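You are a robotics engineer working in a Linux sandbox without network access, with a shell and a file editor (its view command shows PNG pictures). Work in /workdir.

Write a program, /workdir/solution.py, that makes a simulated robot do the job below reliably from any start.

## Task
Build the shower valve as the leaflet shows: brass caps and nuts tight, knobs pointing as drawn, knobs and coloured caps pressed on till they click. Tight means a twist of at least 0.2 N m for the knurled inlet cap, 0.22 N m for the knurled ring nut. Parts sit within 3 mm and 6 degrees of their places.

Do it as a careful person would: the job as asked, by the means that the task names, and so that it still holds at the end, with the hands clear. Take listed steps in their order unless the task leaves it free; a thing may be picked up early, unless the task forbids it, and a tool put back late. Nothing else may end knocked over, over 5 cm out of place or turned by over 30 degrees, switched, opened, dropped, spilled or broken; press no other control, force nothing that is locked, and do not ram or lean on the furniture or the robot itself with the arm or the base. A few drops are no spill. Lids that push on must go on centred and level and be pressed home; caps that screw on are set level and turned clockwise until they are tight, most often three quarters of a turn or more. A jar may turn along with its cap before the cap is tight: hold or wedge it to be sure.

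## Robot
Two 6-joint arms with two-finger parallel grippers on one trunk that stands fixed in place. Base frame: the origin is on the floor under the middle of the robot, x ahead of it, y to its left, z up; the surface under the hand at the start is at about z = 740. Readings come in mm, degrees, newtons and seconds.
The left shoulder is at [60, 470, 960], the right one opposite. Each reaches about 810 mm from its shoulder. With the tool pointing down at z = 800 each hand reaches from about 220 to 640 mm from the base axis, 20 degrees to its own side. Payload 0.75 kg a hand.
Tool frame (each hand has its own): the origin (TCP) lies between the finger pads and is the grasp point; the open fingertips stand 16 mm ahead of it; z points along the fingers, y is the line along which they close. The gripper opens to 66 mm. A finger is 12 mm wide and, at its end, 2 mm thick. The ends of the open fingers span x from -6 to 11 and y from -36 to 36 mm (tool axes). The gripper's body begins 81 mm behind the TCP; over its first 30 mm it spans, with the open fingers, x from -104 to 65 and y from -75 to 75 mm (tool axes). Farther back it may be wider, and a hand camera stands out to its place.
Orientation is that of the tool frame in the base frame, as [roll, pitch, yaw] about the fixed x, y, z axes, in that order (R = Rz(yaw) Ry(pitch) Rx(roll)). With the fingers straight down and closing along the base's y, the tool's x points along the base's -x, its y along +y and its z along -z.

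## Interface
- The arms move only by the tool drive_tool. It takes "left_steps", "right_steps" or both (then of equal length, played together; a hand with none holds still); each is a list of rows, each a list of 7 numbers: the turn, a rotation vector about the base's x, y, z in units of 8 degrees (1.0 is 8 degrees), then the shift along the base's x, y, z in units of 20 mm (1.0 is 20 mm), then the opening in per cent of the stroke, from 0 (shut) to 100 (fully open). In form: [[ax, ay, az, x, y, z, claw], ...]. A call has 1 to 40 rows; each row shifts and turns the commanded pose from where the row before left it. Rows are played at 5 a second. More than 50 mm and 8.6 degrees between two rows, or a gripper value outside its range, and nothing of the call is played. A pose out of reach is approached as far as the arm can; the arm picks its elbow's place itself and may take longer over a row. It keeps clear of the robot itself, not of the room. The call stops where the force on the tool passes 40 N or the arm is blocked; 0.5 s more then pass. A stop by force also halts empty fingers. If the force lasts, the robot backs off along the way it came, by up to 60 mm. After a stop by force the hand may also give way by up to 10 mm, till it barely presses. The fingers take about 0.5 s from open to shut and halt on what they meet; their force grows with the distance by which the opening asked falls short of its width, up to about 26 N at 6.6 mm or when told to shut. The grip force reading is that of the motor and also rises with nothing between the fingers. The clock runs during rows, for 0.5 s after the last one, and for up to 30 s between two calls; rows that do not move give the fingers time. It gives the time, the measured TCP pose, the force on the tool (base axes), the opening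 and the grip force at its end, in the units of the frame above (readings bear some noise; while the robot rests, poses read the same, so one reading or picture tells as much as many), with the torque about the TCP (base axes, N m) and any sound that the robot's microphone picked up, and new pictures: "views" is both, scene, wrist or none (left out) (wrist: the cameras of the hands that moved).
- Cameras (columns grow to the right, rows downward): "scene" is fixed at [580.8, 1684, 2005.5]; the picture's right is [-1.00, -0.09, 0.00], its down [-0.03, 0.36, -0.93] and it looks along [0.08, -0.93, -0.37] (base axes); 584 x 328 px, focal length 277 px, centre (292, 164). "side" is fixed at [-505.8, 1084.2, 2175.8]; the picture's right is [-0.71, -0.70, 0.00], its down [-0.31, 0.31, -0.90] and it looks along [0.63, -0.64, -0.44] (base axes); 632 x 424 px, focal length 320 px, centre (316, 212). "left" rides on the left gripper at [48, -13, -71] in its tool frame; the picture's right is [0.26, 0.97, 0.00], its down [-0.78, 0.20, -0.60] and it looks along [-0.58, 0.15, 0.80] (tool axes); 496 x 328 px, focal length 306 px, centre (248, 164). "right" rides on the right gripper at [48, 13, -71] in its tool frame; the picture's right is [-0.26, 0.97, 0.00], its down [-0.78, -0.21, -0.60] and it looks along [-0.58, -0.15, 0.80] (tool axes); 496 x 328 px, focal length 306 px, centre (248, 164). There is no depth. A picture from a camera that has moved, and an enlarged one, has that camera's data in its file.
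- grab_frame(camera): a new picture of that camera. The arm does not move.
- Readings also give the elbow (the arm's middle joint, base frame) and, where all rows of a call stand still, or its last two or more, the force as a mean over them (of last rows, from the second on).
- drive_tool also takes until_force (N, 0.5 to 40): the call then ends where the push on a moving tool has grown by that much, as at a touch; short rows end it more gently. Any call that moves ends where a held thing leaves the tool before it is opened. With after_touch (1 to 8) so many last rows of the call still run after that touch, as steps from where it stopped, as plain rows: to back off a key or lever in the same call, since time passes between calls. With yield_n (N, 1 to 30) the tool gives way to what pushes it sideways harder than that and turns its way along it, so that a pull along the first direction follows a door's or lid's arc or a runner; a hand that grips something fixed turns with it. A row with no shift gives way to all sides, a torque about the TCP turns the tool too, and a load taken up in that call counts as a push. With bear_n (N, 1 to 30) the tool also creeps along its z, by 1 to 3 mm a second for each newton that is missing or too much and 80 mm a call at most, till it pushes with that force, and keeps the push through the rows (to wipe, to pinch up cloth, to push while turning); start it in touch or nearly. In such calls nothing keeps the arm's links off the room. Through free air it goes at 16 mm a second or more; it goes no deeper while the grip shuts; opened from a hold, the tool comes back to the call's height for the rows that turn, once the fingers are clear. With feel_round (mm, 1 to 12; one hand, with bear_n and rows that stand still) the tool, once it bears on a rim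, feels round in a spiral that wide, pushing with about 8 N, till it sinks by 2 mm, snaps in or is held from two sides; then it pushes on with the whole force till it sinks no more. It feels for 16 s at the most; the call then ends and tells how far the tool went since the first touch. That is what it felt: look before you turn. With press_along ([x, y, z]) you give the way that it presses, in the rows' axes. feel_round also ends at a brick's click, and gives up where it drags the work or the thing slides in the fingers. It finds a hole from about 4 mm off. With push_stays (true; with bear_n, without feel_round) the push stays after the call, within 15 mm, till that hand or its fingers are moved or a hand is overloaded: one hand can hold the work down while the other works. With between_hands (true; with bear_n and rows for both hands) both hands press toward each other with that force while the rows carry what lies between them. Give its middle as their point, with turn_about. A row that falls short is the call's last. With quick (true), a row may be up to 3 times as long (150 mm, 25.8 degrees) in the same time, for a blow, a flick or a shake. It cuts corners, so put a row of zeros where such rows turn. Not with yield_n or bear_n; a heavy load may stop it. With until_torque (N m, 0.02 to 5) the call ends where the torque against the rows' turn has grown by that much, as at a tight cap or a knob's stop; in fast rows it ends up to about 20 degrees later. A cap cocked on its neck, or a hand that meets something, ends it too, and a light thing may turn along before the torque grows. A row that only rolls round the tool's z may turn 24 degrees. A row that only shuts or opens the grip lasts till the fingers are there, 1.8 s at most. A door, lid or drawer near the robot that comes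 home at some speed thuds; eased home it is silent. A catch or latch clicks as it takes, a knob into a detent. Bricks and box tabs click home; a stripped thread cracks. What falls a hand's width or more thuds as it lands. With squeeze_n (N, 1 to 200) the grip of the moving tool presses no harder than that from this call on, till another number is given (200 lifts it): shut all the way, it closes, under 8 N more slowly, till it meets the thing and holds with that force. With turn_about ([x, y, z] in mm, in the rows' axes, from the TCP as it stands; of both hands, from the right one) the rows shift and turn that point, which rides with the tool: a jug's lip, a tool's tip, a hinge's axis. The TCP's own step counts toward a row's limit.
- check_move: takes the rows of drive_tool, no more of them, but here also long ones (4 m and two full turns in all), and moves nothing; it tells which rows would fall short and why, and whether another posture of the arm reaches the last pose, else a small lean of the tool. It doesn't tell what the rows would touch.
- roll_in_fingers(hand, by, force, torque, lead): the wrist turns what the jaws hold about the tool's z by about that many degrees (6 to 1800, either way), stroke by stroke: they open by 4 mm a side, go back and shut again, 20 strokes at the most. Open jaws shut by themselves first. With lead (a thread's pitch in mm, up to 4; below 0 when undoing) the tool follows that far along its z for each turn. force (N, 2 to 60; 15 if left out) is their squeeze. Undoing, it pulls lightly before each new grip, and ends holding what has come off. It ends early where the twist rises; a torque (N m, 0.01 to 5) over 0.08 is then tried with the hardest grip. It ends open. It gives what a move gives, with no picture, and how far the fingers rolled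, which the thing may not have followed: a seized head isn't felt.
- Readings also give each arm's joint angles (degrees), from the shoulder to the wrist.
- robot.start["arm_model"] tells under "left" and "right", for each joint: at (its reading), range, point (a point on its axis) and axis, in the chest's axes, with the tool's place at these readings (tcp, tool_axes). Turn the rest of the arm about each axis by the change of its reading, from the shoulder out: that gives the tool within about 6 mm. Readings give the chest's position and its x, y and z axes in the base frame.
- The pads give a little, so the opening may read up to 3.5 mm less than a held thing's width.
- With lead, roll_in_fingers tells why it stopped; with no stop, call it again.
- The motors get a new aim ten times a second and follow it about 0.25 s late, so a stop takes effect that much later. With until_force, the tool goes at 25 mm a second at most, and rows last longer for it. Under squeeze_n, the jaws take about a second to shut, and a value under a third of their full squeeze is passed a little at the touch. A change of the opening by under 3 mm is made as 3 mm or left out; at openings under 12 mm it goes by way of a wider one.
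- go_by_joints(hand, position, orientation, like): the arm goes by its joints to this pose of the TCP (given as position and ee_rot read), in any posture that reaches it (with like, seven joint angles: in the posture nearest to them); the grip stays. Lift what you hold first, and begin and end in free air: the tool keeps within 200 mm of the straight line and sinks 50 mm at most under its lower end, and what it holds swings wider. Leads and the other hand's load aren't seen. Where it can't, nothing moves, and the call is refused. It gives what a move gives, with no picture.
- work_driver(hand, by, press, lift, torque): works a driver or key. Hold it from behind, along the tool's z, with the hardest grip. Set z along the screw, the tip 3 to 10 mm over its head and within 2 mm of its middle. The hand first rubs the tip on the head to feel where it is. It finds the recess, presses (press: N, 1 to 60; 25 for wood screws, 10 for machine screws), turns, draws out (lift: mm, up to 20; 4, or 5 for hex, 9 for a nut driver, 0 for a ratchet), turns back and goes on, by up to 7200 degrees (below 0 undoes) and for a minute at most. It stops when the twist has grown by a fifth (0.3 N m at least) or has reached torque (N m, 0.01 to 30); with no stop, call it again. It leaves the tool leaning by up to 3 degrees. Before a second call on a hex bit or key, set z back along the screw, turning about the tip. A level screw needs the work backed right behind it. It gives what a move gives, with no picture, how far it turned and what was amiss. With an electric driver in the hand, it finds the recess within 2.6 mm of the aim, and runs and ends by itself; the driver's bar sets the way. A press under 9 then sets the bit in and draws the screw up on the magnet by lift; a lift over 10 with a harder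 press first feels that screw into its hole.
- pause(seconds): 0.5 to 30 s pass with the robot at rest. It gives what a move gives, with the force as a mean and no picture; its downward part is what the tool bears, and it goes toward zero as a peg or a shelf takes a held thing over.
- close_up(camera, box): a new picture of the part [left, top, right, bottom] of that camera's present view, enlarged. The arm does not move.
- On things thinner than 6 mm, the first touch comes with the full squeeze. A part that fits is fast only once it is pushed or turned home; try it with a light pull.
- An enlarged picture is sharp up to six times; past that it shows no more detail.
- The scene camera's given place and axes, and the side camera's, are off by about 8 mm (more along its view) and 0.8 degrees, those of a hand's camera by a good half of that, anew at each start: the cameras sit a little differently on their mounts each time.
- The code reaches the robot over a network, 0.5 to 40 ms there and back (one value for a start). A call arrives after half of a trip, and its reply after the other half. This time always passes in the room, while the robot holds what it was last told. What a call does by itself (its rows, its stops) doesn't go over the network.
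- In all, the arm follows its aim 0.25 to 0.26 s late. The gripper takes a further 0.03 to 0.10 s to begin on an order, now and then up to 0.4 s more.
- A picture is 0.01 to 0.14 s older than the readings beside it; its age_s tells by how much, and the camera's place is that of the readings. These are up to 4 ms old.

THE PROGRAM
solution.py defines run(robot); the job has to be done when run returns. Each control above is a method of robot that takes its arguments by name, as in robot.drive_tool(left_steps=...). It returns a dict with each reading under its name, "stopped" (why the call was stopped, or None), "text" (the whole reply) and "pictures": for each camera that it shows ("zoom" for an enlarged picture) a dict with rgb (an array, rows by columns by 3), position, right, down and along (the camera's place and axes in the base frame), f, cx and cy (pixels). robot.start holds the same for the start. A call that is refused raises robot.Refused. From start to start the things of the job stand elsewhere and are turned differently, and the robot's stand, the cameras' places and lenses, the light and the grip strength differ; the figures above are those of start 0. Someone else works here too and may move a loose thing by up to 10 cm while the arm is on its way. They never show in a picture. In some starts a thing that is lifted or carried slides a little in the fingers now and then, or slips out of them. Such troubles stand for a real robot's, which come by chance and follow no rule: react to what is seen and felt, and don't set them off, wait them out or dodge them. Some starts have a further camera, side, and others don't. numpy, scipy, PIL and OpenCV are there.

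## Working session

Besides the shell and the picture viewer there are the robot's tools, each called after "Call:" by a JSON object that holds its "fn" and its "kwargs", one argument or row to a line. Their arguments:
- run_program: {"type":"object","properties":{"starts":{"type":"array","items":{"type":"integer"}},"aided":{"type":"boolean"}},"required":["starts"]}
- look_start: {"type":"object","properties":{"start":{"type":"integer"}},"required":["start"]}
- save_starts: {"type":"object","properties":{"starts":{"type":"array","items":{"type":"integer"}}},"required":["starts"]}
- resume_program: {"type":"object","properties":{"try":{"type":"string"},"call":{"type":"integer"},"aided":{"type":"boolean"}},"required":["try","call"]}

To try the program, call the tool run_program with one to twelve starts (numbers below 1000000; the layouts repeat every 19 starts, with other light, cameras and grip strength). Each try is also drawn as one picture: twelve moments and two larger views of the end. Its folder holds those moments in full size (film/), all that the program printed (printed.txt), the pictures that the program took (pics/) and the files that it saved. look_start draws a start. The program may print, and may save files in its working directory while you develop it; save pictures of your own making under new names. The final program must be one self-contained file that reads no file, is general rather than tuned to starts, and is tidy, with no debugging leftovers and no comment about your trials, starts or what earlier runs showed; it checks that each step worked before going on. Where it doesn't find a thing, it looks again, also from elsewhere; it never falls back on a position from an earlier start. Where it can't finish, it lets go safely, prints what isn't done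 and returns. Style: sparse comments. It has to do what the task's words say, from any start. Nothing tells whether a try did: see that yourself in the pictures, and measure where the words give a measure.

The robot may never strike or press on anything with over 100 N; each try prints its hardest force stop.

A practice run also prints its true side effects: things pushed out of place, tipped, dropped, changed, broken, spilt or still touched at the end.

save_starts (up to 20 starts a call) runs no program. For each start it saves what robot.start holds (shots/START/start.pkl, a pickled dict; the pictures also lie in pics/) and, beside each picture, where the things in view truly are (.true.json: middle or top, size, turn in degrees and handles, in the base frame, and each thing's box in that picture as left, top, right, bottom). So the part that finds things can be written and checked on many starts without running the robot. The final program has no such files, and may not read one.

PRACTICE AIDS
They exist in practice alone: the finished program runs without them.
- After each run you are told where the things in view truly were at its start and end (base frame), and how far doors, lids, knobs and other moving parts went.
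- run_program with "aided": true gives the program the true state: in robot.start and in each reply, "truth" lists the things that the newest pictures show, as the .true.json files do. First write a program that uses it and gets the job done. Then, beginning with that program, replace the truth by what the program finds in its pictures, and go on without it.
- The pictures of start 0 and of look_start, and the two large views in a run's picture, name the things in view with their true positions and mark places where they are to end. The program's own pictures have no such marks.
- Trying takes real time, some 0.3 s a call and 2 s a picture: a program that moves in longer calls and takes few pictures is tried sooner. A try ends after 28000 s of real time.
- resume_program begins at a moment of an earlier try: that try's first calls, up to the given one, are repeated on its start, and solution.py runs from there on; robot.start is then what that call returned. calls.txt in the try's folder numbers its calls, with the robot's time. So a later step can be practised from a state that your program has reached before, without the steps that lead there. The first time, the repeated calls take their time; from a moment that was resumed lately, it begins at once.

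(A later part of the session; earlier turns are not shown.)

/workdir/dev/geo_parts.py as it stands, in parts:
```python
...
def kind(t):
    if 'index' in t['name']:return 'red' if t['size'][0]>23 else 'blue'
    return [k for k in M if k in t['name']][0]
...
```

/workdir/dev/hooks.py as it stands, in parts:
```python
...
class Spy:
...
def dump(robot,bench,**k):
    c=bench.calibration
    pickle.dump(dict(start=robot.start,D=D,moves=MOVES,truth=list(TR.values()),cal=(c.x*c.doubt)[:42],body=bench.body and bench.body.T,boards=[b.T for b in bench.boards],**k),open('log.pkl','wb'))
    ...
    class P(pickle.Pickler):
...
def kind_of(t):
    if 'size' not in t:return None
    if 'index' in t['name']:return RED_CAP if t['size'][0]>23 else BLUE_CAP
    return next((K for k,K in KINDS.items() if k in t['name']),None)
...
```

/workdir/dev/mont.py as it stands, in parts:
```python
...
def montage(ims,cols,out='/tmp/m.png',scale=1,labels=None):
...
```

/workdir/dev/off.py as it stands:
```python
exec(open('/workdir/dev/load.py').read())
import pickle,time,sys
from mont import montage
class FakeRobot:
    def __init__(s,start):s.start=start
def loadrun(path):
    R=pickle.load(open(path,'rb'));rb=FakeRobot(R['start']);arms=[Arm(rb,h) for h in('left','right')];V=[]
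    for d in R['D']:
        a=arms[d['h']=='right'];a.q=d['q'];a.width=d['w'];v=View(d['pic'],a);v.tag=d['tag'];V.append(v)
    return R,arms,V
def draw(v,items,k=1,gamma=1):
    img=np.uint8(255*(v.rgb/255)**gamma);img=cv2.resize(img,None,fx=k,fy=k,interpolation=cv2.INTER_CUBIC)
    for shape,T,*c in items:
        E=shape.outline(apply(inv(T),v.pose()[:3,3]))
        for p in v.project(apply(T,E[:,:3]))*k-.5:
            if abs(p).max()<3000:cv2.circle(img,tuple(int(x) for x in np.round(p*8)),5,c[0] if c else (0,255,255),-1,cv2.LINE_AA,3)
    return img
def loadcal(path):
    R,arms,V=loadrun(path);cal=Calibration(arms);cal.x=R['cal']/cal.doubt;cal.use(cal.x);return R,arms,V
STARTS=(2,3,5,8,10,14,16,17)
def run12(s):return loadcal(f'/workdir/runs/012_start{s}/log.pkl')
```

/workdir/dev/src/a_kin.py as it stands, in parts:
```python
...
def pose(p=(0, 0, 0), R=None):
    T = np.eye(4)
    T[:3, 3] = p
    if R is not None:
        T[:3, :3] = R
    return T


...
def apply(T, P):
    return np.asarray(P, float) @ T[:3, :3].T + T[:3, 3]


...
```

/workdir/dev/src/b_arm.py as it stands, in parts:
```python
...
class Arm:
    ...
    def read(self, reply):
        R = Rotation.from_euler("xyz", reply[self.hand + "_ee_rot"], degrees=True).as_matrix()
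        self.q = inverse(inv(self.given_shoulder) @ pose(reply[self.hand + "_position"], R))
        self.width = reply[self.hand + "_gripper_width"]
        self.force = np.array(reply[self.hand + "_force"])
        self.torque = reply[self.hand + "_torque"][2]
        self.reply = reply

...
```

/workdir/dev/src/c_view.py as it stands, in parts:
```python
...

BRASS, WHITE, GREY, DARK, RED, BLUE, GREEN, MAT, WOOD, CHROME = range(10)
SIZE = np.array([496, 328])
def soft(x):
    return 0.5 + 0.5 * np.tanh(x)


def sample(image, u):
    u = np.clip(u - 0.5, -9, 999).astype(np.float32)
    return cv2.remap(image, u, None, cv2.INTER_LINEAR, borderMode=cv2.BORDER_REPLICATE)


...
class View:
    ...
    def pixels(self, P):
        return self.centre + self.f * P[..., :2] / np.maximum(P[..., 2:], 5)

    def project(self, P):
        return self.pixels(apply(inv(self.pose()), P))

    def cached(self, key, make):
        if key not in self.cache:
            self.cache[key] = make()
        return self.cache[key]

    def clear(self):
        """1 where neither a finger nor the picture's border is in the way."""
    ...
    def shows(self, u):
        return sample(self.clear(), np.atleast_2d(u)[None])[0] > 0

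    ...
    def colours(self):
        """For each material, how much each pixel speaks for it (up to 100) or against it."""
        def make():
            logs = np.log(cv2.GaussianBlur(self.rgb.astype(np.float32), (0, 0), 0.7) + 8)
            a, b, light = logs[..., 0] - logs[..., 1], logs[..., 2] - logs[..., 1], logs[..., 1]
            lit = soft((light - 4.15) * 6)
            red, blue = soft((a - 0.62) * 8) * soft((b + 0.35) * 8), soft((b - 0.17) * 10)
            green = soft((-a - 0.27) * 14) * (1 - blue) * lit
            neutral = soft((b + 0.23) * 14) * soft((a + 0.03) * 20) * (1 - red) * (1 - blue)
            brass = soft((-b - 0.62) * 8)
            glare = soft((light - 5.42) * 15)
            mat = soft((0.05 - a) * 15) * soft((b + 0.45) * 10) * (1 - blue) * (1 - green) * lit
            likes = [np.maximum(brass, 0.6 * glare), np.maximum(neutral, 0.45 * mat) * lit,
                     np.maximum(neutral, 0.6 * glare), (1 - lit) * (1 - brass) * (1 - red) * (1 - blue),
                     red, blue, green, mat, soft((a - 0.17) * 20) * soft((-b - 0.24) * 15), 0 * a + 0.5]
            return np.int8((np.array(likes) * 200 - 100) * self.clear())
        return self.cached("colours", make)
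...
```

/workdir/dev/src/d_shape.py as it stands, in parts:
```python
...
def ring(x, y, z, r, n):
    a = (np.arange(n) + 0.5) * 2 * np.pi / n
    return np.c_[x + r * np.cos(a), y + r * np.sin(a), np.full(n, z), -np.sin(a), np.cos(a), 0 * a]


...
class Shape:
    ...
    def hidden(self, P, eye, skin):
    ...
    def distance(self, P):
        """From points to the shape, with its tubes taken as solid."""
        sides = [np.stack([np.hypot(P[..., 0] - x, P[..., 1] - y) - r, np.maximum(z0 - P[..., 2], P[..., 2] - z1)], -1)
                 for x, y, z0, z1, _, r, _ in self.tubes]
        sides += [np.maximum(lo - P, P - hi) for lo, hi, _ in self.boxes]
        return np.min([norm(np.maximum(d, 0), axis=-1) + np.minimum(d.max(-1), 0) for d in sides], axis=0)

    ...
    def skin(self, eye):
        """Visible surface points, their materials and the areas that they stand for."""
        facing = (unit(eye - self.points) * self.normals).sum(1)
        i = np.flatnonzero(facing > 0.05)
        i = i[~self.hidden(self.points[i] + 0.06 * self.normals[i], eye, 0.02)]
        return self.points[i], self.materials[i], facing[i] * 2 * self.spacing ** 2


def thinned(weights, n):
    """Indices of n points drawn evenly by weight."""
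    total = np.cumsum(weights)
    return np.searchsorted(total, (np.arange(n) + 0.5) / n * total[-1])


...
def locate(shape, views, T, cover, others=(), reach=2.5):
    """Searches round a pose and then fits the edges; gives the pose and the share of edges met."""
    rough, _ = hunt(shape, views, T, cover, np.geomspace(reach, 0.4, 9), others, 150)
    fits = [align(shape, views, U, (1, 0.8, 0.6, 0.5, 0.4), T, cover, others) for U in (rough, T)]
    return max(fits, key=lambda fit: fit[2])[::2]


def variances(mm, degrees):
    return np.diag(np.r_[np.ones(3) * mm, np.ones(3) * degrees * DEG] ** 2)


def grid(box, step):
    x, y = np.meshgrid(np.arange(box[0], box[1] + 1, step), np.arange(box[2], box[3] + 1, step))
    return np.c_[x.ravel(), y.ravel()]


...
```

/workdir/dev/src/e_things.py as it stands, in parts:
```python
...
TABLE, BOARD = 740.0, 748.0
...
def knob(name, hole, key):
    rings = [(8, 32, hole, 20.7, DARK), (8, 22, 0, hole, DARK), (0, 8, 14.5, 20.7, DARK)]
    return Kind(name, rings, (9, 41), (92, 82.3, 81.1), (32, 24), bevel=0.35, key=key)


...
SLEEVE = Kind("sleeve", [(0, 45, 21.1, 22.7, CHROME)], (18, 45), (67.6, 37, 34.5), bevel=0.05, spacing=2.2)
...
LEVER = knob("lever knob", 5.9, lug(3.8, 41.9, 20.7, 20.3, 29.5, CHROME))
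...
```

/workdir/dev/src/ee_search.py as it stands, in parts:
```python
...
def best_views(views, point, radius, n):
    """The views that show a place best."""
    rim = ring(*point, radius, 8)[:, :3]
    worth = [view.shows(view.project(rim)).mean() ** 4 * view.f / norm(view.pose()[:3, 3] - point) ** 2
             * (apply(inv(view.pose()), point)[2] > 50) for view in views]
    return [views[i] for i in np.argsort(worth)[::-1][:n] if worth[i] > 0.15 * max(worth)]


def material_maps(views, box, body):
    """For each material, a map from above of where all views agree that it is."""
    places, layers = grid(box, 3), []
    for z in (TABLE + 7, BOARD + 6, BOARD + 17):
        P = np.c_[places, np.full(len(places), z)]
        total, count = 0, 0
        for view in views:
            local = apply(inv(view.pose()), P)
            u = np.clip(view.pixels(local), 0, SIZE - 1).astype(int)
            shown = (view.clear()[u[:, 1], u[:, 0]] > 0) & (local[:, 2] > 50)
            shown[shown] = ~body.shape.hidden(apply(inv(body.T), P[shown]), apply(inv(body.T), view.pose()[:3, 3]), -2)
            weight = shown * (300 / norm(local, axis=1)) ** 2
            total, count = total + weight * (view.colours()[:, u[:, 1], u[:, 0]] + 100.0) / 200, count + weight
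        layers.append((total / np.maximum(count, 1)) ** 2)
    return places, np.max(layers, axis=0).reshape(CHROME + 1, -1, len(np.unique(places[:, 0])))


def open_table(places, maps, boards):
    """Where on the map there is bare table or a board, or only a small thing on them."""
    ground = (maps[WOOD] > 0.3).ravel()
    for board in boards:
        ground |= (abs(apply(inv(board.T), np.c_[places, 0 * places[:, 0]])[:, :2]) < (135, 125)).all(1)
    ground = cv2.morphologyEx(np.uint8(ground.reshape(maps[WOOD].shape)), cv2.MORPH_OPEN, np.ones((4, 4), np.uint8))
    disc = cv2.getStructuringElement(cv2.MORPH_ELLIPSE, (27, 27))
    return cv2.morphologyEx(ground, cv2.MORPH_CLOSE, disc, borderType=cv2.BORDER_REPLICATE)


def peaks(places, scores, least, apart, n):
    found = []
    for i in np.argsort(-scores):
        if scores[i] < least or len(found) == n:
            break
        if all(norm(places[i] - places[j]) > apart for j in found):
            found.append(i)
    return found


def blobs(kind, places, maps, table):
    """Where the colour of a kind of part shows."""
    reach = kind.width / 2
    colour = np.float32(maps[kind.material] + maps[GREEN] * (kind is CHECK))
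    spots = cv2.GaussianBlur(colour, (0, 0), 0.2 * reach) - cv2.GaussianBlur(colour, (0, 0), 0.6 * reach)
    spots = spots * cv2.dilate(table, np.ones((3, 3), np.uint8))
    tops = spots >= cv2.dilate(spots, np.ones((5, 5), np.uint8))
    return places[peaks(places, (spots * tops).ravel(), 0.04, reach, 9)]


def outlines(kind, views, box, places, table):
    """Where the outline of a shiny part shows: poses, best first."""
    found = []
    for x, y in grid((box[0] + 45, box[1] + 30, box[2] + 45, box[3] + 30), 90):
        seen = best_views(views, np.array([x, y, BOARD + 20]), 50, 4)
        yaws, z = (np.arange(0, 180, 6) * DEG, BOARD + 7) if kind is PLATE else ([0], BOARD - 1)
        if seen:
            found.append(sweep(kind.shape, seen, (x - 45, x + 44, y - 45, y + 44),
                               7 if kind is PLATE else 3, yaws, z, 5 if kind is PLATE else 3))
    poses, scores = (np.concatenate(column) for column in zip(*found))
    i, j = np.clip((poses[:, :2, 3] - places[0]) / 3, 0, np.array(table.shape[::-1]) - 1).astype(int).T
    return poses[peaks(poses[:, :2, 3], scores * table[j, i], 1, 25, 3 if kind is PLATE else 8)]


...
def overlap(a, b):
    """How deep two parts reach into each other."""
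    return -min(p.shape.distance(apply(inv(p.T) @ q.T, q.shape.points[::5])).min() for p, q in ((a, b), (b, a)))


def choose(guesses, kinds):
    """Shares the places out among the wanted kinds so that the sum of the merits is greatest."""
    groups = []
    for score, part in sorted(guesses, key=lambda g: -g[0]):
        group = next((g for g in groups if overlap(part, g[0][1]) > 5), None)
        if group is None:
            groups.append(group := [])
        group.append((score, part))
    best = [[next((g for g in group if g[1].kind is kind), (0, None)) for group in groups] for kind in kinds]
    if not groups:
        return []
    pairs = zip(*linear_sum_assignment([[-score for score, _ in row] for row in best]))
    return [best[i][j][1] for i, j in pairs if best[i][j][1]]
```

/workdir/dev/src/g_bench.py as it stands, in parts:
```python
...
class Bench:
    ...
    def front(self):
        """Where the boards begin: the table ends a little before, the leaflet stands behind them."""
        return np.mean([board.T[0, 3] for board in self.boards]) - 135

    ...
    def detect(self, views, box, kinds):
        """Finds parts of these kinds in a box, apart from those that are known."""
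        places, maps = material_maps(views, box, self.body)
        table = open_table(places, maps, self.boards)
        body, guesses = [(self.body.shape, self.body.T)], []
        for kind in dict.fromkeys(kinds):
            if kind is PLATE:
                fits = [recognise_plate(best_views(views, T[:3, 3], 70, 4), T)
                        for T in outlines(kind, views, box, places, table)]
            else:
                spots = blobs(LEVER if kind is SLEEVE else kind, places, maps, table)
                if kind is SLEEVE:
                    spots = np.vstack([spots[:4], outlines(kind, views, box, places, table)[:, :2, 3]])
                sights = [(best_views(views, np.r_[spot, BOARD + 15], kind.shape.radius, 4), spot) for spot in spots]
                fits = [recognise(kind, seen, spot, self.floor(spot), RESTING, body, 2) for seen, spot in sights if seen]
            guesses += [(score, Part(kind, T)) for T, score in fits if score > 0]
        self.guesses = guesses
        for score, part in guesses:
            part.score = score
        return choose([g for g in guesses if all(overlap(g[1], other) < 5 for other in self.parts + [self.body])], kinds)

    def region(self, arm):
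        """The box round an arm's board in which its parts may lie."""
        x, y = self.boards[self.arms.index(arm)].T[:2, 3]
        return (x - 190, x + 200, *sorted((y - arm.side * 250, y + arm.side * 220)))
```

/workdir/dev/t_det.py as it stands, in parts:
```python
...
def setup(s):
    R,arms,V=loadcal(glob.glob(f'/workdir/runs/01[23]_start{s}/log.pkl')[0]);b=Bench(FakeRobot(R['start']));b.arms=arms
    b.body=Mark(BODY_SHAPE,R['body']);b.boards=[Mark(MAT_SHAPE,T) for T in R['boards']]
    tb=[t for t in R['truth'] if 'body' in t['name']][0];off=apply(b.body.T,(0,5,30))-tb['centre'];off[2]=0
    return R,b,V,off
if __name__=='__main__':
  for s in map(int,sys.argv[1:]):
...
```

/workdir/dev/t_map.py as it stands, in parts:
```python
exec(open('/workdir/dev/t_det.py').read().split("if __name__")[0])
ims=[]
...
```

View /tmp/m1.png

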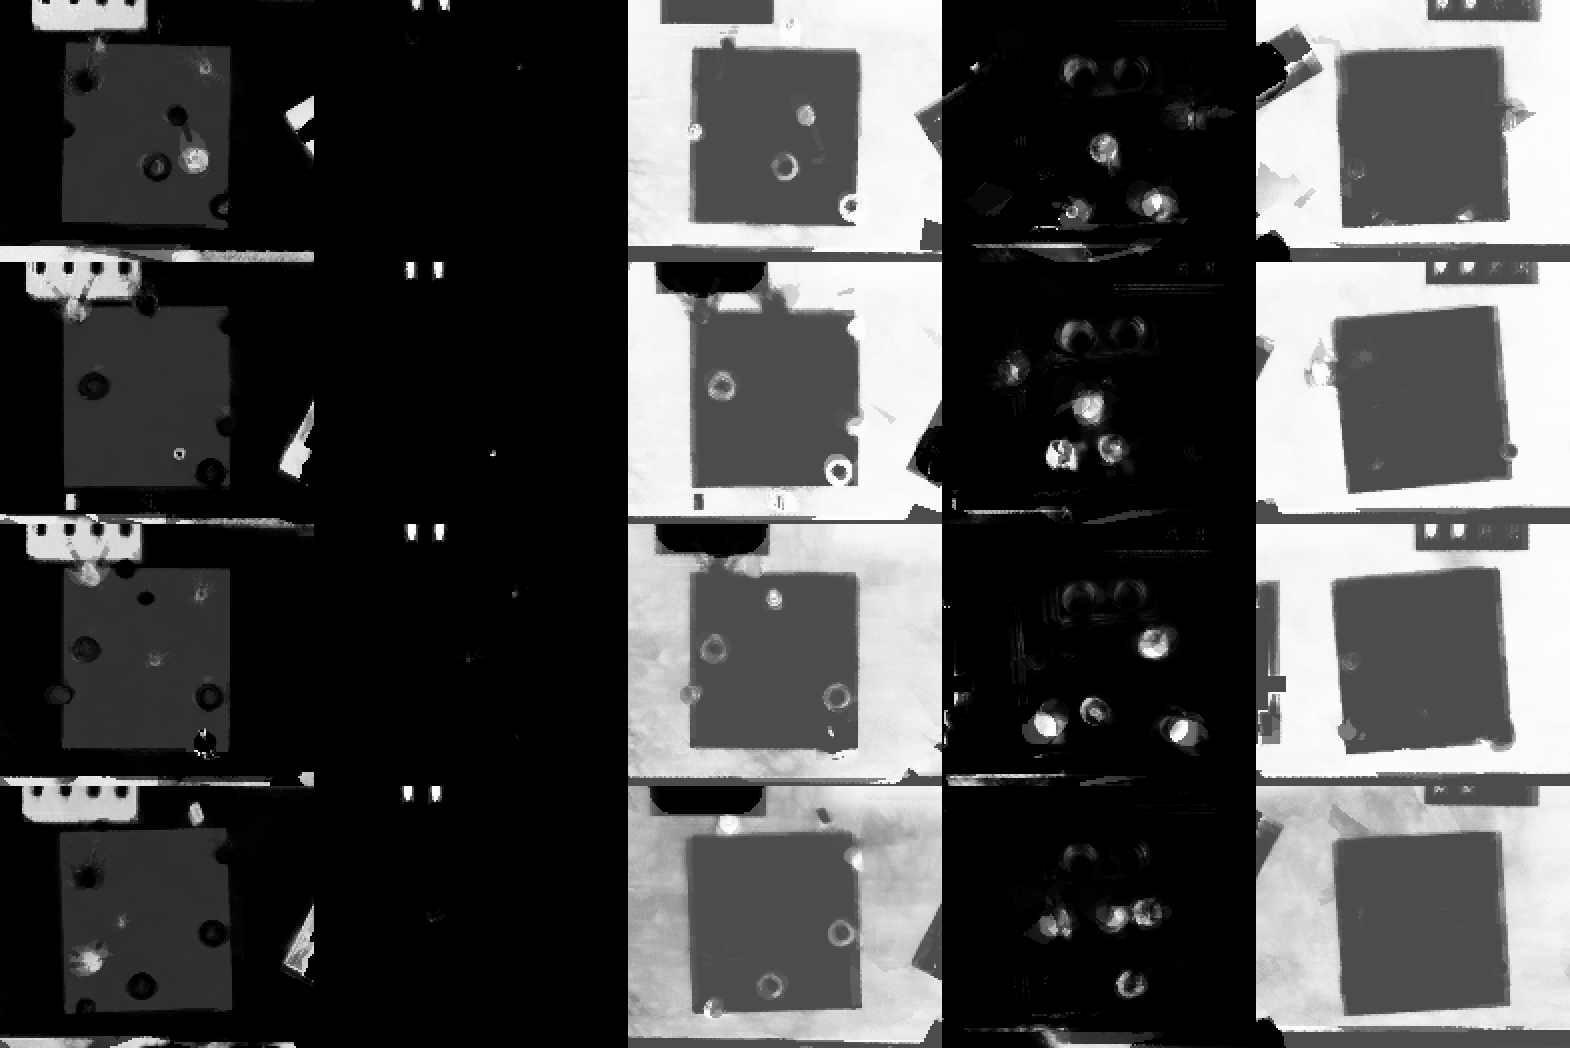

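View /tmp/m.png

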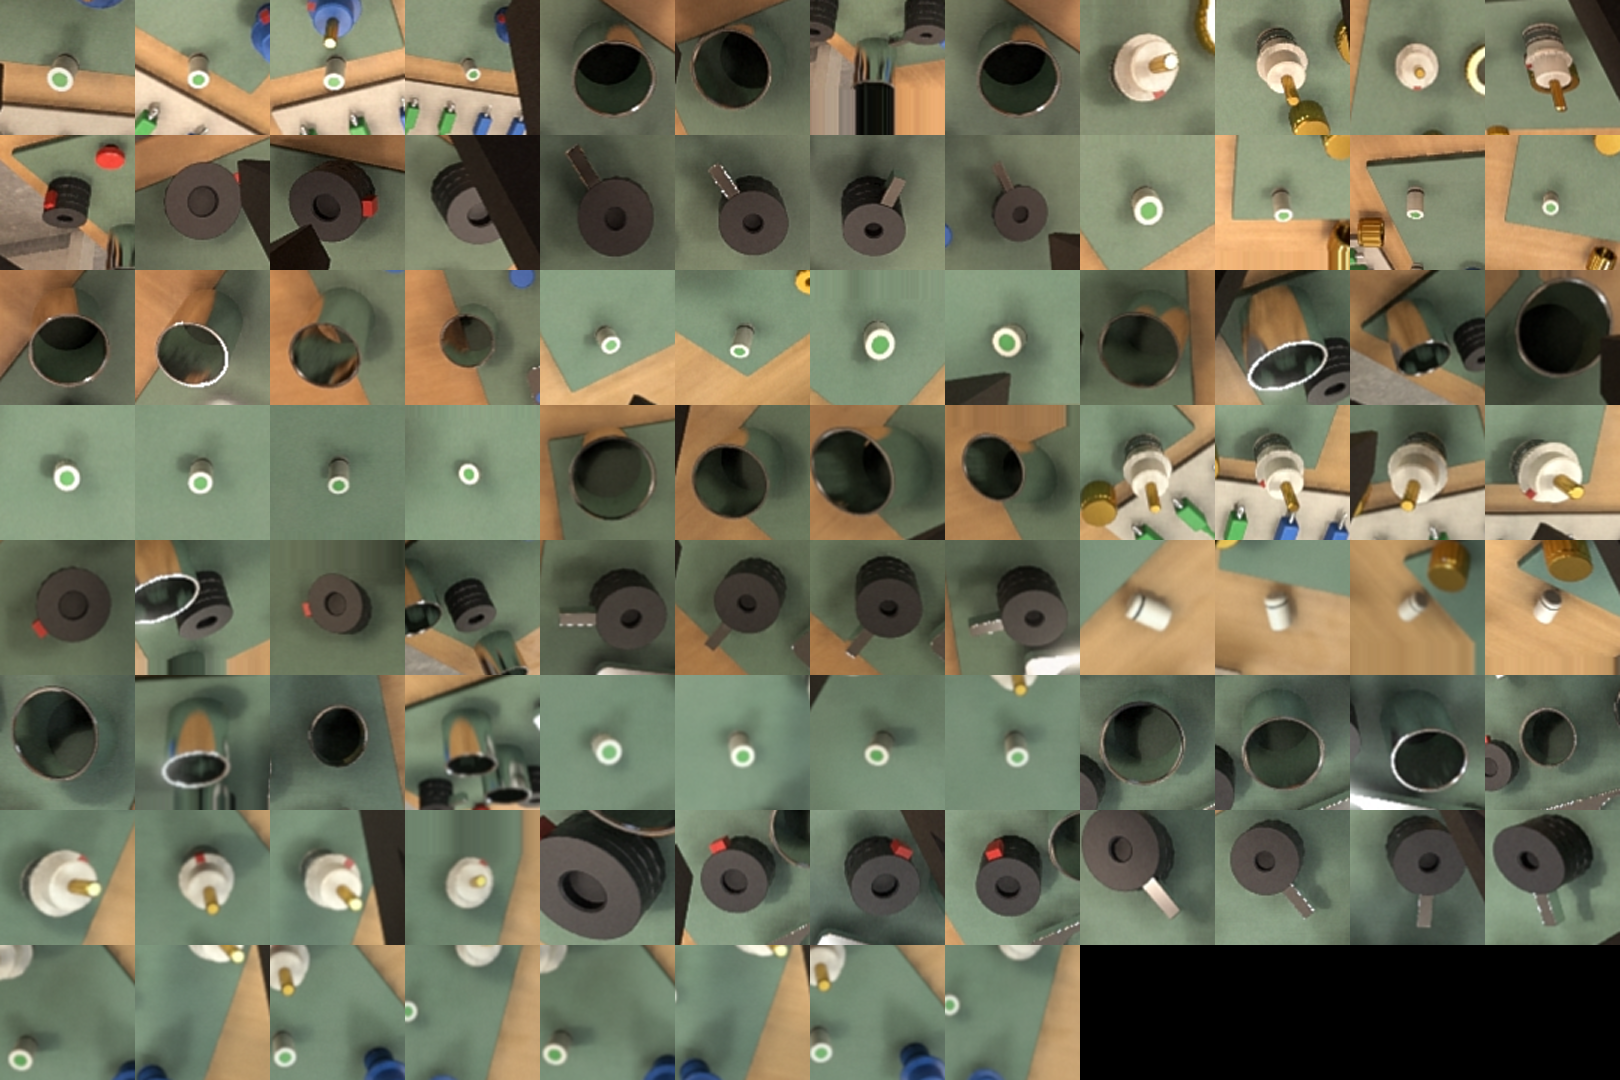

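```bash
cd /workdir/dev; cat > t_col.py <<'E'
exec(open('/workdir/dev/t_det.py').read().split("if __name__")[0])
from collections import defaultdict
S=defaultdict(list);rng=np.random.default_rng(0)
for s in range(19):
    R,b,V,off=setup(s);V=[v for v in V if v.f<400]
    def take(key,v,P):
        u=v.project(P);ok=v.shows(u)
        if ok.sum():
            L=v.cached('L',lambda:np.log(cv2.GaussianBlur(v.rgb.astype(np.float32),(0,0),.7)+8));c=sample(L,u[ok][None])[0];c=c[rng.integers(len(c),size=25)]
            S[key].append(np.c_[c[:,0]-c[:,1],c[:,2]-c[:,1],c[:,1]])
    for t in R['truth']:
        k=kind_of(t)
        if k in(CHECK,THERMOSTAT,LEVER,TEMPERATURE,SLEEVE,PLATE) and t['tilt']==0:
            p=t['centre']+off;vs=best_views(V,p,25,4);T=pose(p-k.shape.middle,rot(t['yaw']*DEG*Z))
            if k is LEVER:T=T@pose((0,10.6,0))
            T,met=locate(k.shape,vs,T,variances((2,2,.5),.1))
            for v in vs:
                eye=apply(inv(T),v.pose()[:3,3]);P,M,A=k.shape.skin(eye);i=thinned(A,200);P,M=P[i],M[i];n=k.name.split()[-1] if k is not THERMOSTAT else 'thermo'
                top=np.isin(P[:,2].round(1),[round(tb[3],1) for tb in k.shape.tubes]+[7.9])
                for m in set(M):
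                    for tp in(0,1):
                        if ((M==m)&(top==tp)).sum()>3:take((n,m,tp),v,apply(T,P[(M==m)&(top==tp)]))
                take(('around',n),v,apply(T,ring(0,0,0,k.width/2+9,30)[:,:3]))
    for bd in b.boards:
        for v in best_views(V,bd.T[:3,3],50,5):take(('mat',),v,apply(bd.T,np.c_[rng.uniform(-115,115,(60,2)),np.full(60,8)]))
    for v in V[::3]:
        take(('wood',),v,np.c_[rng.uniform(b.front(),b.front()+270,60),rng.choice([-1,1],60)*rng.uniform(500,540,60),np.full(60,740)])
        take(('floor',),v,np.c_[rng.uniform(b.front()-110,b.front()-60,60),rng.uniform(-500,500,60),np.full(60,740)])
for k in sorted(S,key=str):
    X_=np.vstack(S[k]);print(str(k).replace('np.int64','').ljust(24),len(X_),*[np.percentile(X_[:,j],(3,15,50,85,97)) for j in range(3)])
pickle.dump(dict(S),open('/tmp/col.pkl','wb'))
E
OPENBLAS_NUM_THREADS=1 python t_col.py
```

```text
('around', 'knob')       3325 [-0.14 -0.1  -0.06  0.11  0.32] [-0.4  -0.25 -0.2  -0.12 -0.06] [3.59 4.2  4.51 4.74 4.92]
('around', 'plate')      1900 [-0.12 -0.1  -0.05  0.09  0.18] [-0.29 -0.25 -0.2  -0.15 -0.1 ] [4.09 4.33 4.56 4.77 4.96]
('around', 'sleeve')     2825 [-0.17 -0.12 -0.06  0.24  0.34] [-0.45 -0.35 -0.23 -0.18 -0.12] [3.71 4.19 4.53 4.76 4.95]
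('around', 'thermo')     1800 [-0.18 -0.15 -0.08  0.1   0.25] [-0.35 -0.23 -0.19 -0.13 -0.08] [4.47 4.61 4.79 5.15 5.41]
('around', 'valve')      3075 [-0.22 -0.13 -0.08  0.09  0.28] [-0.4  -0.26 -0.2  -0.17 -0.09] [4.48 4.69 4.85 5.02 5.37]
('floor',)               2275 [0.03 0.07 0.11 0.16 0.39] [-0.39 -0.18 -0.13 -0.08 -0.03] [3.59 4.09 4.68 4.89 5.07]
('knob', (3), 0)         3100 [-0.1  -0.05  0.04  0.15  0.34] [-0.35 -0.25 -0.17 -0.11 -0.06] [3.   3.35 3.69 4.04 4.33]
('knob', (3), 1)         3325 [-0.02  0.05  0.1   0.15  0.21] [-0.19 -0.14 -0.1  -0.06 -0.02] [3.74 4.   4.25 4.47 4.64]
('knob', (4), 0)         1225 [0.32 0.5  0.77 1.01 1.14] [-0.42 -0.33 -0.21 -0.13 -0.09] [3.27 3.66 4.09 4.46 4.66]
('knob', (9), 0)         1775 [-0.13 -0.03  0.09  0.17  0.26] [-0.37 -0.23 -0.16 -0.1  -0.02] [3.81 4.23 4.58 4.93 5.47]
('mat',)                 4575 [-0.17 -0.13 -0.09 -0.02  0.17] [-0.34 -0.24 -0.21 -0.15 -0.07] [3.97 4.48 4.83 4.98 5.14]
('plate', (2), 0)        1900 [-0.14 -0.09 -0.    0.12  0.18] [-0.27 -0.24 -0.18 -0.11 -0.04] [4.03 4.25 4.48 4.77 5.26]
('plate', (2), 1)        1900 [-0.    0.05  0.11  0.16  0.2 ] [-0.21 -0.19 -0.15 -0.09 -0.  ] [4.14 4.36 4.56 4.9  5.48]
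('plate', (5), 1)        325 [-0.35 -0.32 -0.26 -0.11 -0.05] [0.2  0.25 0.39 0.43 0.46] [4.52 4.61 4.7  4.87 4.97]
('sleeve', (9), 0)       2825 [-0.19 -0.15 -0.09  0.21  0.37] [-0.51 -0.39 -0.27 -0.2  -0.13] [3.42 3.79 4.25 4.61 4.87]
('sleeve', (9), 1)       2825 [-0.05  0.01  0.07  0.17  0.27] [-0.34 -0.25 -0.17 -0.1  -0.03] [3.77 4.18 4.51 4.88 5.28]
('thermo', (0), 0)       1775 [-0.17  0.07  0.2   0.28  0.34] [-0.93 -0.79 -0.47 -0.19 -0.14] [4.47 4.63 4.86 5.06 5.22]
('thermo', (0), 1)       1725 [-0.16 -0.    0.13  0.25  0.32] [-0.89 -0.75 -0.47 -0.17 -0.07] [4.51 4.73 5.   5.37 5.55]
('thermo', (1), 0)       1775 [-0.17 -0.07  0.06  0.13  0.19] [-0.26 -0.22 -0.18 -0.14 -0.06] [3.98 4.31 4.84 5.12 5.3 ]
('thermo', (1), 1)       1800 [-0.17 -0.04  0.07  0.11  0.15] [-0.2  -0.17 -0.13 -0.1  -0.03] [4.83 4.99 5.23 5.41 5.51]
('thermo', (3), 0)       1425 [-0.17 -0.07  0.02  0.11  0.19] [-0.28 -0.24 -0.2  -0.16 -0.07] [3.9  4.09 4.33 4.67 4.96]
('thermo', (3), 1)       25 [-0.04 -0.02 -0.01  0.06  0.06] [-0.27 -0.25 -0.24 -0.18 -0.18] [4.1  4.16 4.3  4.3  4.3 ]
('thermo', (4), 0)       1100 [-0.17 -0.15  0.42  0.73  1.02] [-0.31 -0.22 -0.18 -0.13 -0.06] [3.7  4.08 4.57 4.94 5.04]
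('valve', (1), 0)        2950 [-0.08 -0.01  0.06  0.12  0.19] [-0.28 -0.23 -0.19 -0.14 -0.08] [4.27 4.5  4.77 5.06 5.29]
('valve', (1), 1)        3075 [-0.12 -0.05  0.01  0.06  0.12] [-0.26 -0.19 -0.14 -0.09 -0.05] [4.98 5.2  5.38 5.49 5.54]
('valve', (3), 0)        2700 [-0.08 -0.03  0.04  0.14  0.24] [-0.31 -0.26 -0.21 -0.17 -0.11] [4.01 4.22 4.48 4.72 4.9 ]
('valve', (3), 1)        400 [-0.16 -0.04  0.    0.09  0.22] [-0.27 -0.22 -0.19 -0.13 -0.07] [4.1  4.52 4.73 5.18 5.36]
('valve', (6), 1)        3075 [-0.43 -0.35 -0.19 -0.06  0.02] [-0.56 -0.5  -0.34 -0.22 -0.15] [4.9  5.05 5.2  5.35 5.45]
('wood',)                3100 [-0.16 -0.    0.26  0.32  0.36] [-0.5  -0.45 -0.37 -0.21 -0.08] [3.56 4.75 4.95 5.11 5.22]
```

```bash
cd /workdir/dev; cat > ed.py <<'E'
import os
os.chdir('/workdir/dev/src')
def sub(f,a,b,n=1):
    s=open(f).read();assert a in s,(f,a);open(f,'w').write(s.replace(a,b,n))
def block(f,start,end,new):
    s=open(f).read();a=s.index(start);b=s.index(end,a+1) if end else len(s);open(f,'w').write(s[:a]+new+s[b:])
E
python - <<'E'
exec(open('/workdir/dev/ed.py').read())
sub('c_view.py','BRASS, WHITE, GREY, DARK, RED, BLUE, GREEN, MAT, WOOD, CHROME = range(10)','BRASS, WHITE, GREY, SLATE, DARK, RED, BLUE, GREEN, MAT, WOOD, CHROME = range(11)')
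block('c_view.py','            green = soft(','            return np.int8','''            green = soft((-a - 0.13) * 20) * soft((-a - b - 0.47) * 12) * lit
            neutral = soft((b + 0.23) * 14) * soft((a + 0.03) * 20) * (1 - red) * (1 - blue)
            slate = soft((a + b + 0.18) * 14) * soft((b + 0.29) * 15) * soft((4.8 - light) * 6) * (1 - red) * (1 - blue)
            brass = soft((-b - 0.62) * 8)
            glare = soft((light - 5.42) * 15)
            mat = soft((0.05 - a) * 15) * soft((b + 0.45) * 10) * (1 - blue) * (1 - green) * lit
            wood = soft((a - 0.17) * 20) * soft((-b - 0.24) * 15)
            white = np.maximum(np.maximum(neutral, 0.45 * mat) * lit, soft((light - 5.3) * 12) * soft((b + 0.25) * 14))
            likes = [np.maximum(brass, 0.6 * glare), white, np.maximum(neutral, 0.6 * glare), slate,
                     (1 - lit) * (1 - brass) * (1 - red) * (1 - blue), red, blue, green, mat, wood, 0 * a + 0.5]
''')
sub('e_things.py','rings = [(8, 32, hole, 20.7, DARK), (8, 22, 0, hole, DARK), (0, 8, 14.5, 20.7, DARK)]','rings = [(8, 32, hole, 20.7, SLATE), (8, 22, 0, hole, SLATE), (0, 8, 14.5, 20.7, SLATE)]')
block('ee_search.py','def material_maps','def peaks','''def material_maps(views, box, body):
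    """For some heights and each material, a map from above of how far all views agree that it is there."""
    places, layers = grid(box, 3), []
    for z in (TABLE + 1, BOARD + 4, BOARD + 14, BOARD + 24, BOARD + 33):
        P = np.c_[places, np.full(len(places), z)]
        total, count = 0, 0
        for view in views:
            local = apply(inv(view.pose()), P)
            u = np.clip(view.pixels(local), 0, SIZE - 1).astype(int)
            shown = (view.clear()[u[:, 1], u[:, 0]] > 0) & (local[:, 2] > 50)
            shown[shown] = ~body.shape.hidden(apply(inv(body.T), P[shown]), apply(inv(body.T), view.pose()[:3, 3]), -2)
            weight = shown * (300 / norm(local, axis=1)) ** 2
            total, count = total + weight * (view.colours()[:, u[:, 1], u[:, 0]] + 100.0) / 200, count + weight
        layers.append((total / np.maximum(count, 1)) ** 2)
    return places, np.float32(layers).reshape(len(layers), CHROME + 1, -1, len(np.unique(places[:, 0])))


def open_table(places, maps, boards):
    """Where on the map there is bare table or a board, or only a small thing on them."""
    wood = maps[0, WOOD]
    ground = (wood > 0.3).ravel()
    for board in boards:
        ground |= (abs(apply(inv(board.T), np.c_[places, 0 * places[:, 0]])[:, :2]) < (135, 125)).all(1)
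    ground = cv2.morphologyEx(np.uint8(ground.reshape(wood.shape)), cv2.MORPH_OPEN, np.ones((5, 5), np.uint8))
    disc = cv2.getStructuringElement(cv2.MORPH_ELLIPSE, (27, 27))
    return cv2.morphologyEx(np.pad(ground, 30, "edge"), cv2.MORPH_CLOSE, disc)[30:-30, 30:-30]


''')
block('ee_search.py','def blobs','def outlines','''def blobs(material, reach, places, maps, table):
    """Where a patch of some material shows."""
    layers = maps[:, material] + maps[:, GREEN] * (material == WHITE)
    spots = np.max([cv2.GaussianBlur(m, (0, 0), 0.2 * reach) - cv2.GaussianBlur(m * table, (0, 0), 0.6 * reach)
                    for m in layers], axis=0) * cv2.erode(table, np.ones((3, 3), np.uint8))
    tops = spots >= cv2.dilate(spots, np.ones((5, 5), np.uint8))
    return places[peaks(places, (spots * tops).ravel(), 0.05, reach, 10)]


''')
sub('ee_search.py','''    return -min(p.shape.distance(apply(inv(p.T) @ q.T, q.shape.points[::5])).min() for p, q in ((a, b), (b, a)))''',
'''    return -min(p.shape.distance(apply(inv(p.T) @ q.T, np.vstack([q.shape.points[::5], q.shape.middle]))).min()
                for p, q in ((a, b), (b, a)))''')
sub('g_bench.py','spots = blobs(LEVER if kind is SLEEVE else kind, places, maps, table)','spots = blobs(DARK if kind is SLEEVE else kind.material, kind.width / 2, places, maps, table)')
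E
cat > rundet <<'E'
#!/bin/bash
cd /workdir/dev; export OPENBLAS_NUM_THREADS=1; (python t_det.py 0 1 2 3 4 5 6 7 8 9 > /tmp/d1.txt 2>&1 & python t_det.py 10 11 12 13 14 15 16 17 18 > /tmp/d2.txt 2>&1; wait); cat /tmp/d1.txt /tmp/d2.txt | sed 's/\.0\([],]\)/\1/g' | cut -c1-500
E
chmod +x rundet; ./rundet
```

```text
0; 54s; MISS check valve[612, 268, 760]t0 [] []; tilt inlet cap 68/90; MISS check valve[347, 249, 760]t0 [] []; FALSE check valve[648. 340. 749.] 659; FALSE check valve[653. 490. 746.] 659
1; 55s; MISS check valve[412, 201, 760]t0 [] []; MISS check valve[329, 164, 760]t0 [] []; FALSE check valve[605. 434. 748.] 780; FALSE check valve[601. 411. 755.] 590
2; 54s; MISS check valve[518, 295, 760]t0 [] []; FALSE check valve[597. 501. 755.] 603; MISS temperature knob[296, -185, 764]t0 [(2008, 2)] []; FALSE temperature knob[ 246. -350.  756.] 2283
3; 58s; MISS check valve[593, 301, 760]t0 [] []; MISS check valve[476, 372, 760]t0 [] []; MISS thermostat cartridge[427, 355, 780]t0 [] []; FALSE check valve[643. 497. 742.] 719; FALSE check valve[636. 455. 753.] 636; FALSE thermostat cartridge[633. 367. 773.] 893; MISS sleeve[600, -171, 767]t14 [(1126, 1), (1127, 2)] []; FALSE sleeve[ 354. -179.  770.] 1539
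4; 49s; MISS check valve[453, 221, 760]t0 [] []; MISS check valve[527, 381, 760]t0 [] []; FALSE check valve[602. 297. 747.] 543; FALSE check valve[601. 449. 746.] 705; MISS sleeve[551, -200, 767]t14 [(1043, 1), (1041, 1)] []; FALSE sleeve[ 319. -227.  768.] 1606
5; 46s; MISS check valve[342, 228, 760]t0 [] []; FALSE check valve[586. 448. 750.] 706; MISS temperature knob[331, -265, 764]t0 [(1696, 3)] []; FALSE temperature knob[ 241. -445.  760.] 2052
6; 53s; MISS sleeve[431, -245, 770]t0 [(1267, 2), (1212, 1)] []; MISS temperature knob[546, -125, 764]t0 [(1710, 2)] []; FALSE sleeve[ 265. -172.  751.] 1580; FALSE temperature knob[ 238. -361.  757.] 2136
7; 51s; MISS check valve[392, 267, 760]t0 [] []; FALSE check valve[598. 440. 746.] 798
8; 56s; MISS check valve[558, 175, 747]t90 [(628, 2)] []; MISS check valve[457, 313, 760]t0 [] []; MISS thermostat cartridge[473, 397, 780]t0 [] []; FALSE check valve[646. 492. 744.] 729; FALSE check valve[644. 491. 748.] 720; FALSE thermostat cartridge[658. 457. 763.] 1182
9; 55s; MISS check valve[355, 399, 760]t0 [] []; FALSE check valve[545. 592. 749.] 586
10; 50s; MISS check valve[264, 204, 760]t0 [] []; FALSE check valve[542. 500. 745.] 582; FALSE blue cap[ 382. -320.  756.] 749
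11; 60s; MISS check valve[553, 195, 760]t0 [] []; MISS check valve[348, 211, 760]t0 [] []; FALSE check valve[652. 397. 747.] 688; FALSE check valve[654. 398. 745.] 670; MISS sleeve[520, -522, 768]t16 [(1168, 2)] []; FALSE sleeve[ 326. -126.  768.] 1380
12; 51s; MISS check valve[473, 146, 760]t0 [] []; MISS check valve[375, 213, 760]t0 [] []; FALSE check valve[544. 397. 751.] 630; FALSE check valve[548. 400. 743.] 841; MISS sleeve[267, -311, 770]t0 [(1164, 1), (1164, 1)] []; FALSE sleeve[ 221. -191.  772.] 1354
13; 50s; MISS check valve[368, 498, 760]t0 [] []; MISS check valve[263, 330, 760]t0 [] []; FALSE check valve[193. 454. 744.] 639; FALSE check valve[542. 545. 748.] 637
14; 54s; MISS check valve[535, 358, 760]t0 [] []; MISS check valve[478, 357, 760]t0 [] []; MISS thermostat cartridge[398, 387, 780]t0 [] []; FALSE check valve[588. 600. 744.] 607; FALSE check valve[585. 524. 748.] 613; FALSE thermostat cartridge[601. 565. 763.] 1028
15; 50s; MISS check valve[429, 349, 760]t0 [] []; FALSE check valve[603. 435. 747.] 755
16; 54s; MISS check valve[539, 194, 747]t90 [(547, 4)] []; MISS check valve[376, 309, 760]t0 [] []; MISS thermostat cartridge[369, 358, 781]t0 [] []; MISS thermostat cartridge[374, 358, 780]t0 [] []; FALSE check valve[554. 438. 747.] 604; FALSE check valve[202. 277. 742.] 558
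17; 53s; MISS ring nut[454, 547, 756]t0 [(1958, 10)] [('ring nut', 1958)]; tilt check valve 160/0; FALSE ring nut[446. 554. 757.] 1958; tilt temperature knob 169/0; MISS red cap[338, -312, 749]t51 [(547, 10)] [('red cap', 547)]; FALSE red cap[ 350. -306.  749.] 547
18; 56s; MISS check valve[533, 174, 760]t0 [] []; MISS check valve[359, 210, 760]t0 [] []; FALSE check valve[593. 445. 744.] 661; FALSE check valve[591. 444. 748.] 649
```

```bash
cd /workdir/dev; cat > t_map.py <<'E'
exec(open('/workdir/dev/t_det.py').read().split("if __name__")[0])
ims=[]
for s in map(int,sys.argv[1:]):
    R,b,V,off=setup(s)
    for arm,m,reach in zip(b.arms,(WHITE,SLATE),(7,20)):
        views=[v for v in V if v.arm is arm and v.f<400];places,maps=material_maps(views,b.region(arm),b.body);tb=open_table(places,maps,b.boards)
        L=maps[:,m]+maps[:,GREEN]*(m==WHITE)
        for im in [L[3],L.max(0),maps[0,WOOD]*.6+tb*.4]:
            im=np.uint8(np.dstack([np.clip(im,0,1)*255]*3))
            for p in blobs(m,reach,places,maps,tb):i,j=((p-places[0])/3).astype(int);im[j,i]=(255,0,0)
            ims.append(cv2.resize(im.transpose(1,0,2)[::-1,::-1],(262,220),interpolation=0))
montage(ims,6)
E
OPENBLAS_NUM_THREADS=1 python t_map.py 3 8 16 5
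```

```text
(no output)
```

View /tmp/m.png

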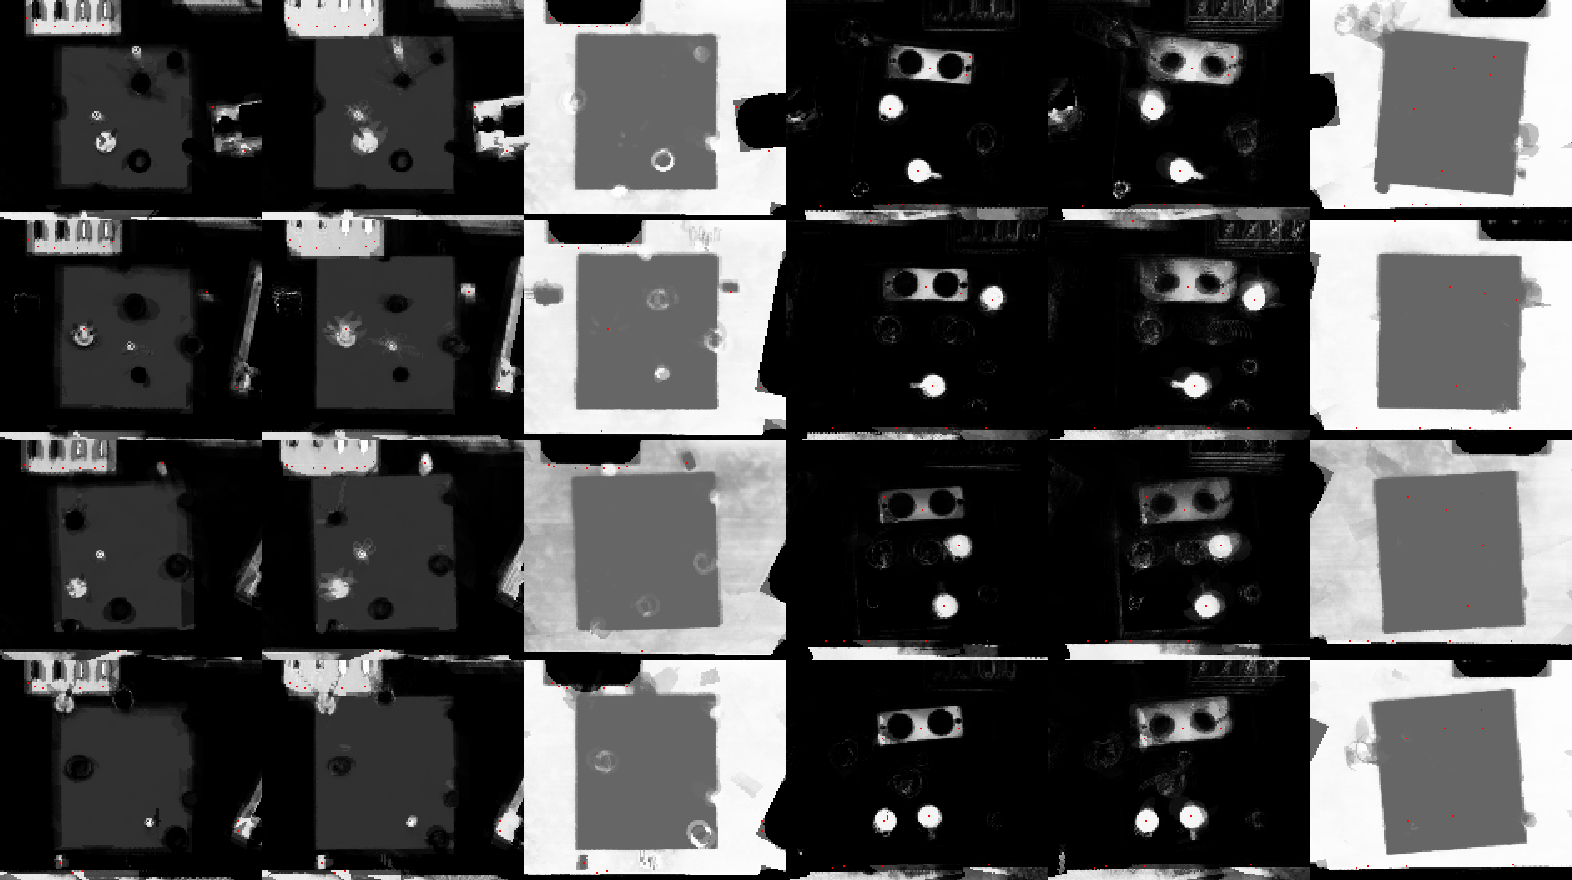

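```bash
cd /workdir/dev; python - <<'E'
exec(open('/workdir/dev/ed.py').read())
block('ee_search.py','def open_table','def peaks','''def morph(image, *operations):
    """Opens and closes a map with discs of these sizes in mm."""
    image = np.pad(image, 30, "edge")
    for operation, size in operations:
        image = cv2.morphologyEx(image, operation, cv2.getStructuringElement(cv2.MORPH_ELLIPSE, (size // 6 * 2 + 1,) * 2))
    return image[30:-30, 30:-30]


def open_table(places, maps, boards, body):
    """Where on the map there is bare table or a board, or only a small thing on them."""
    wood, P = maps[0, WOOD], np.c_[places, np.full(len(places), TABLE + 4)]
    ground = (wood > 0.3).ravel()
    for board in boards:
        ground |= board.shape.distance(apply(inv(board.T), P)) < 0
    ground = morph(np.uint8(ground.reshape(wood.shape)), (cv2.MORPH_OPEN, 12), (cv2.MORPH_CLOSE, 80))
    return ground * (body.shape.distance(apply(inv(body.T), P)) > 2).reshape(wood.shape)


''')
block('ee_search.py','def blobs','def outlines','''def blobs(material, reach, places, maps, table):
    """Where a small patch of some material shows."""
    layers = maps[:, material] + maps[:, GREEN] * (material == WHITE)
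    layers = [m - morph(m, (cv2.MORPH_CLOSE, 20), (cv2.MORPH_OPEN, 54 if material == WHITE else 66)) for m in layers]
    spots = np.max([cv2.GaussianBlur(m, (0, 0), 0.2 * reach) for m in layers], axis=0) * table
    tops = spots >= cv2.dilate(spots, np.ones((5, 5), np.uint8))
    return places[peaks(places, (spots * tops).ravel(), 0.1, max(reach, 12), 9)]


''')
block('ee_search.py','def choose',None,'''def choose(guesses, kinds):
    """Shares the places out among the wanted kinds so that the sum of the merits is greatest."""
    groups = []
    for score, part in sorted(guesses, key=lambda g: -g[0]):
        group = next((g for g in groups if overlap(part, g[0][1]) > 5), None)
        if group is None:
            groups.append(group := [])
        group.append((score, part))
    if not groups:
        return []
    best = [[next((g for g in group if g[1].kind is kind), (0, None)) for group in groups] for kind in kinds]
    pairs = zip(*linear_sum_assignment([[-score for score, _ in row] for row in best]))
    chosen = sorted((best[i][j] for i, j in pairs if best[i][j][1]), key=lambda g: -g[0])
    for i, (_, part) in enumerate(chosen):
        if any(overlap(part, other) > 5 for _, other in chosen[:i]):
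            return choose([g for g in guesses if g[1] is not part], kinds)
    return [part for _, part in chosen]
''')
sub('g_bench.py','open_table(places, maps, self.boards)','open_table(places, maps, self.boards, self.body)')
E
./rundet
```

```text
0; 55s; tilt inlet cap 68/90; MISS check valve[347, 249, 760]t0 [] []; FALSE check valve[642. 444. 760.] 619
1; 52s
2; 51s
3; 52s; MISS check valve[476, 372, 760]t0 [] []; FALSE check valve[642. 496. 743.] 708; MISS sleeve[600, -171, 767]t14 [(1126, 1), (1127, 2)] []; FALSE sleeve[ 354. -179.  770.] 1539
4; 49s; MISS check valve[453, 221, 760]t0 [] []; FALSE check valve[600. 449. 747.] 712; MISS sleeve[551, -200, 767]t14 [(1043, 1), (1041, 1)] []; FALSE sleeve[ 319. -227.  768.] 1606
5; 49s; MISS temperature knob[331, -265, 764]t0 [(1669, 2)] []; FALSE temperature knob[ 241. -445.  764.] 2034
6; 52s; MISS sleeve[431, -245, 770]t0 [(1267, 2), (1212, 1)] []; FALSE sleeve[ 264. -166.  754.] 1524
7; 49s; MISS check valve[392, 267, 760]t0 [(762, 3)] []; FALSE check valve[598. 440. 745.] 802
8; 48s; MISS check valve[558, 175, 747]t90 [(628, 2)] []; MISS check valve[457, 313, 760]t0 [] []; FALSE check valve[646. 493. 744.] 714; FALSE check valve[643. 461. 748.] 688
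9; 48s
10; 53s; FALSE blue cap[ 382. -320.  756.] 749
11; 56s; MISS check valve[553, 195, 760]t0 [] []; FALSE check valve[650. 248. 750.] 724; MISS sleeve[520, -522, 768]t16 [(1168, 2)] []; FALSE sleeve[ 326. -145.  768.] 1366
12; 47s; MISS check valve[473, 146, 760]t0 [(725, 3)] []; FALSE check valve[548. 400. 743.] 841
13; 48s; MISS check valve[368, 498, 760]t0 [(624, 3)] []; FALSE check valve[545. 547. 743.] 675
14; 52s; MISS check valve[478, 357, 760]t0 [] []; FALSE check valve[585. 527. 747.] 615
15; 50s; MISS check valve[429, 349, 760]t0 [] []; FALSE check valve[603. 434. 748.] 751
16; 50s; MISS check valve[539, 194, 747]t90 [(540, 4)] []; MISS thermostat cartridge[369, 358, 781]t0 [] []; MISS thermostat cartridge[374, 358, 780]t0 [] []; FALSE check valve[557. 439. 744.] 603
17; 43s; MISS ring nut[454, 547, 756]t0 [(1958, 10)] [('ring nut', 1958)]; tilt check valve 160/0; FALSE ring nut[446. 554. 757.] 1958; tilt temperature knob 169/0; MISS red cap[338, -312, 749]t51 [(547, 10)] [('red cap', 547)]; FALSE red cap[ 350. -306.  749.] 547
18; 52s
```

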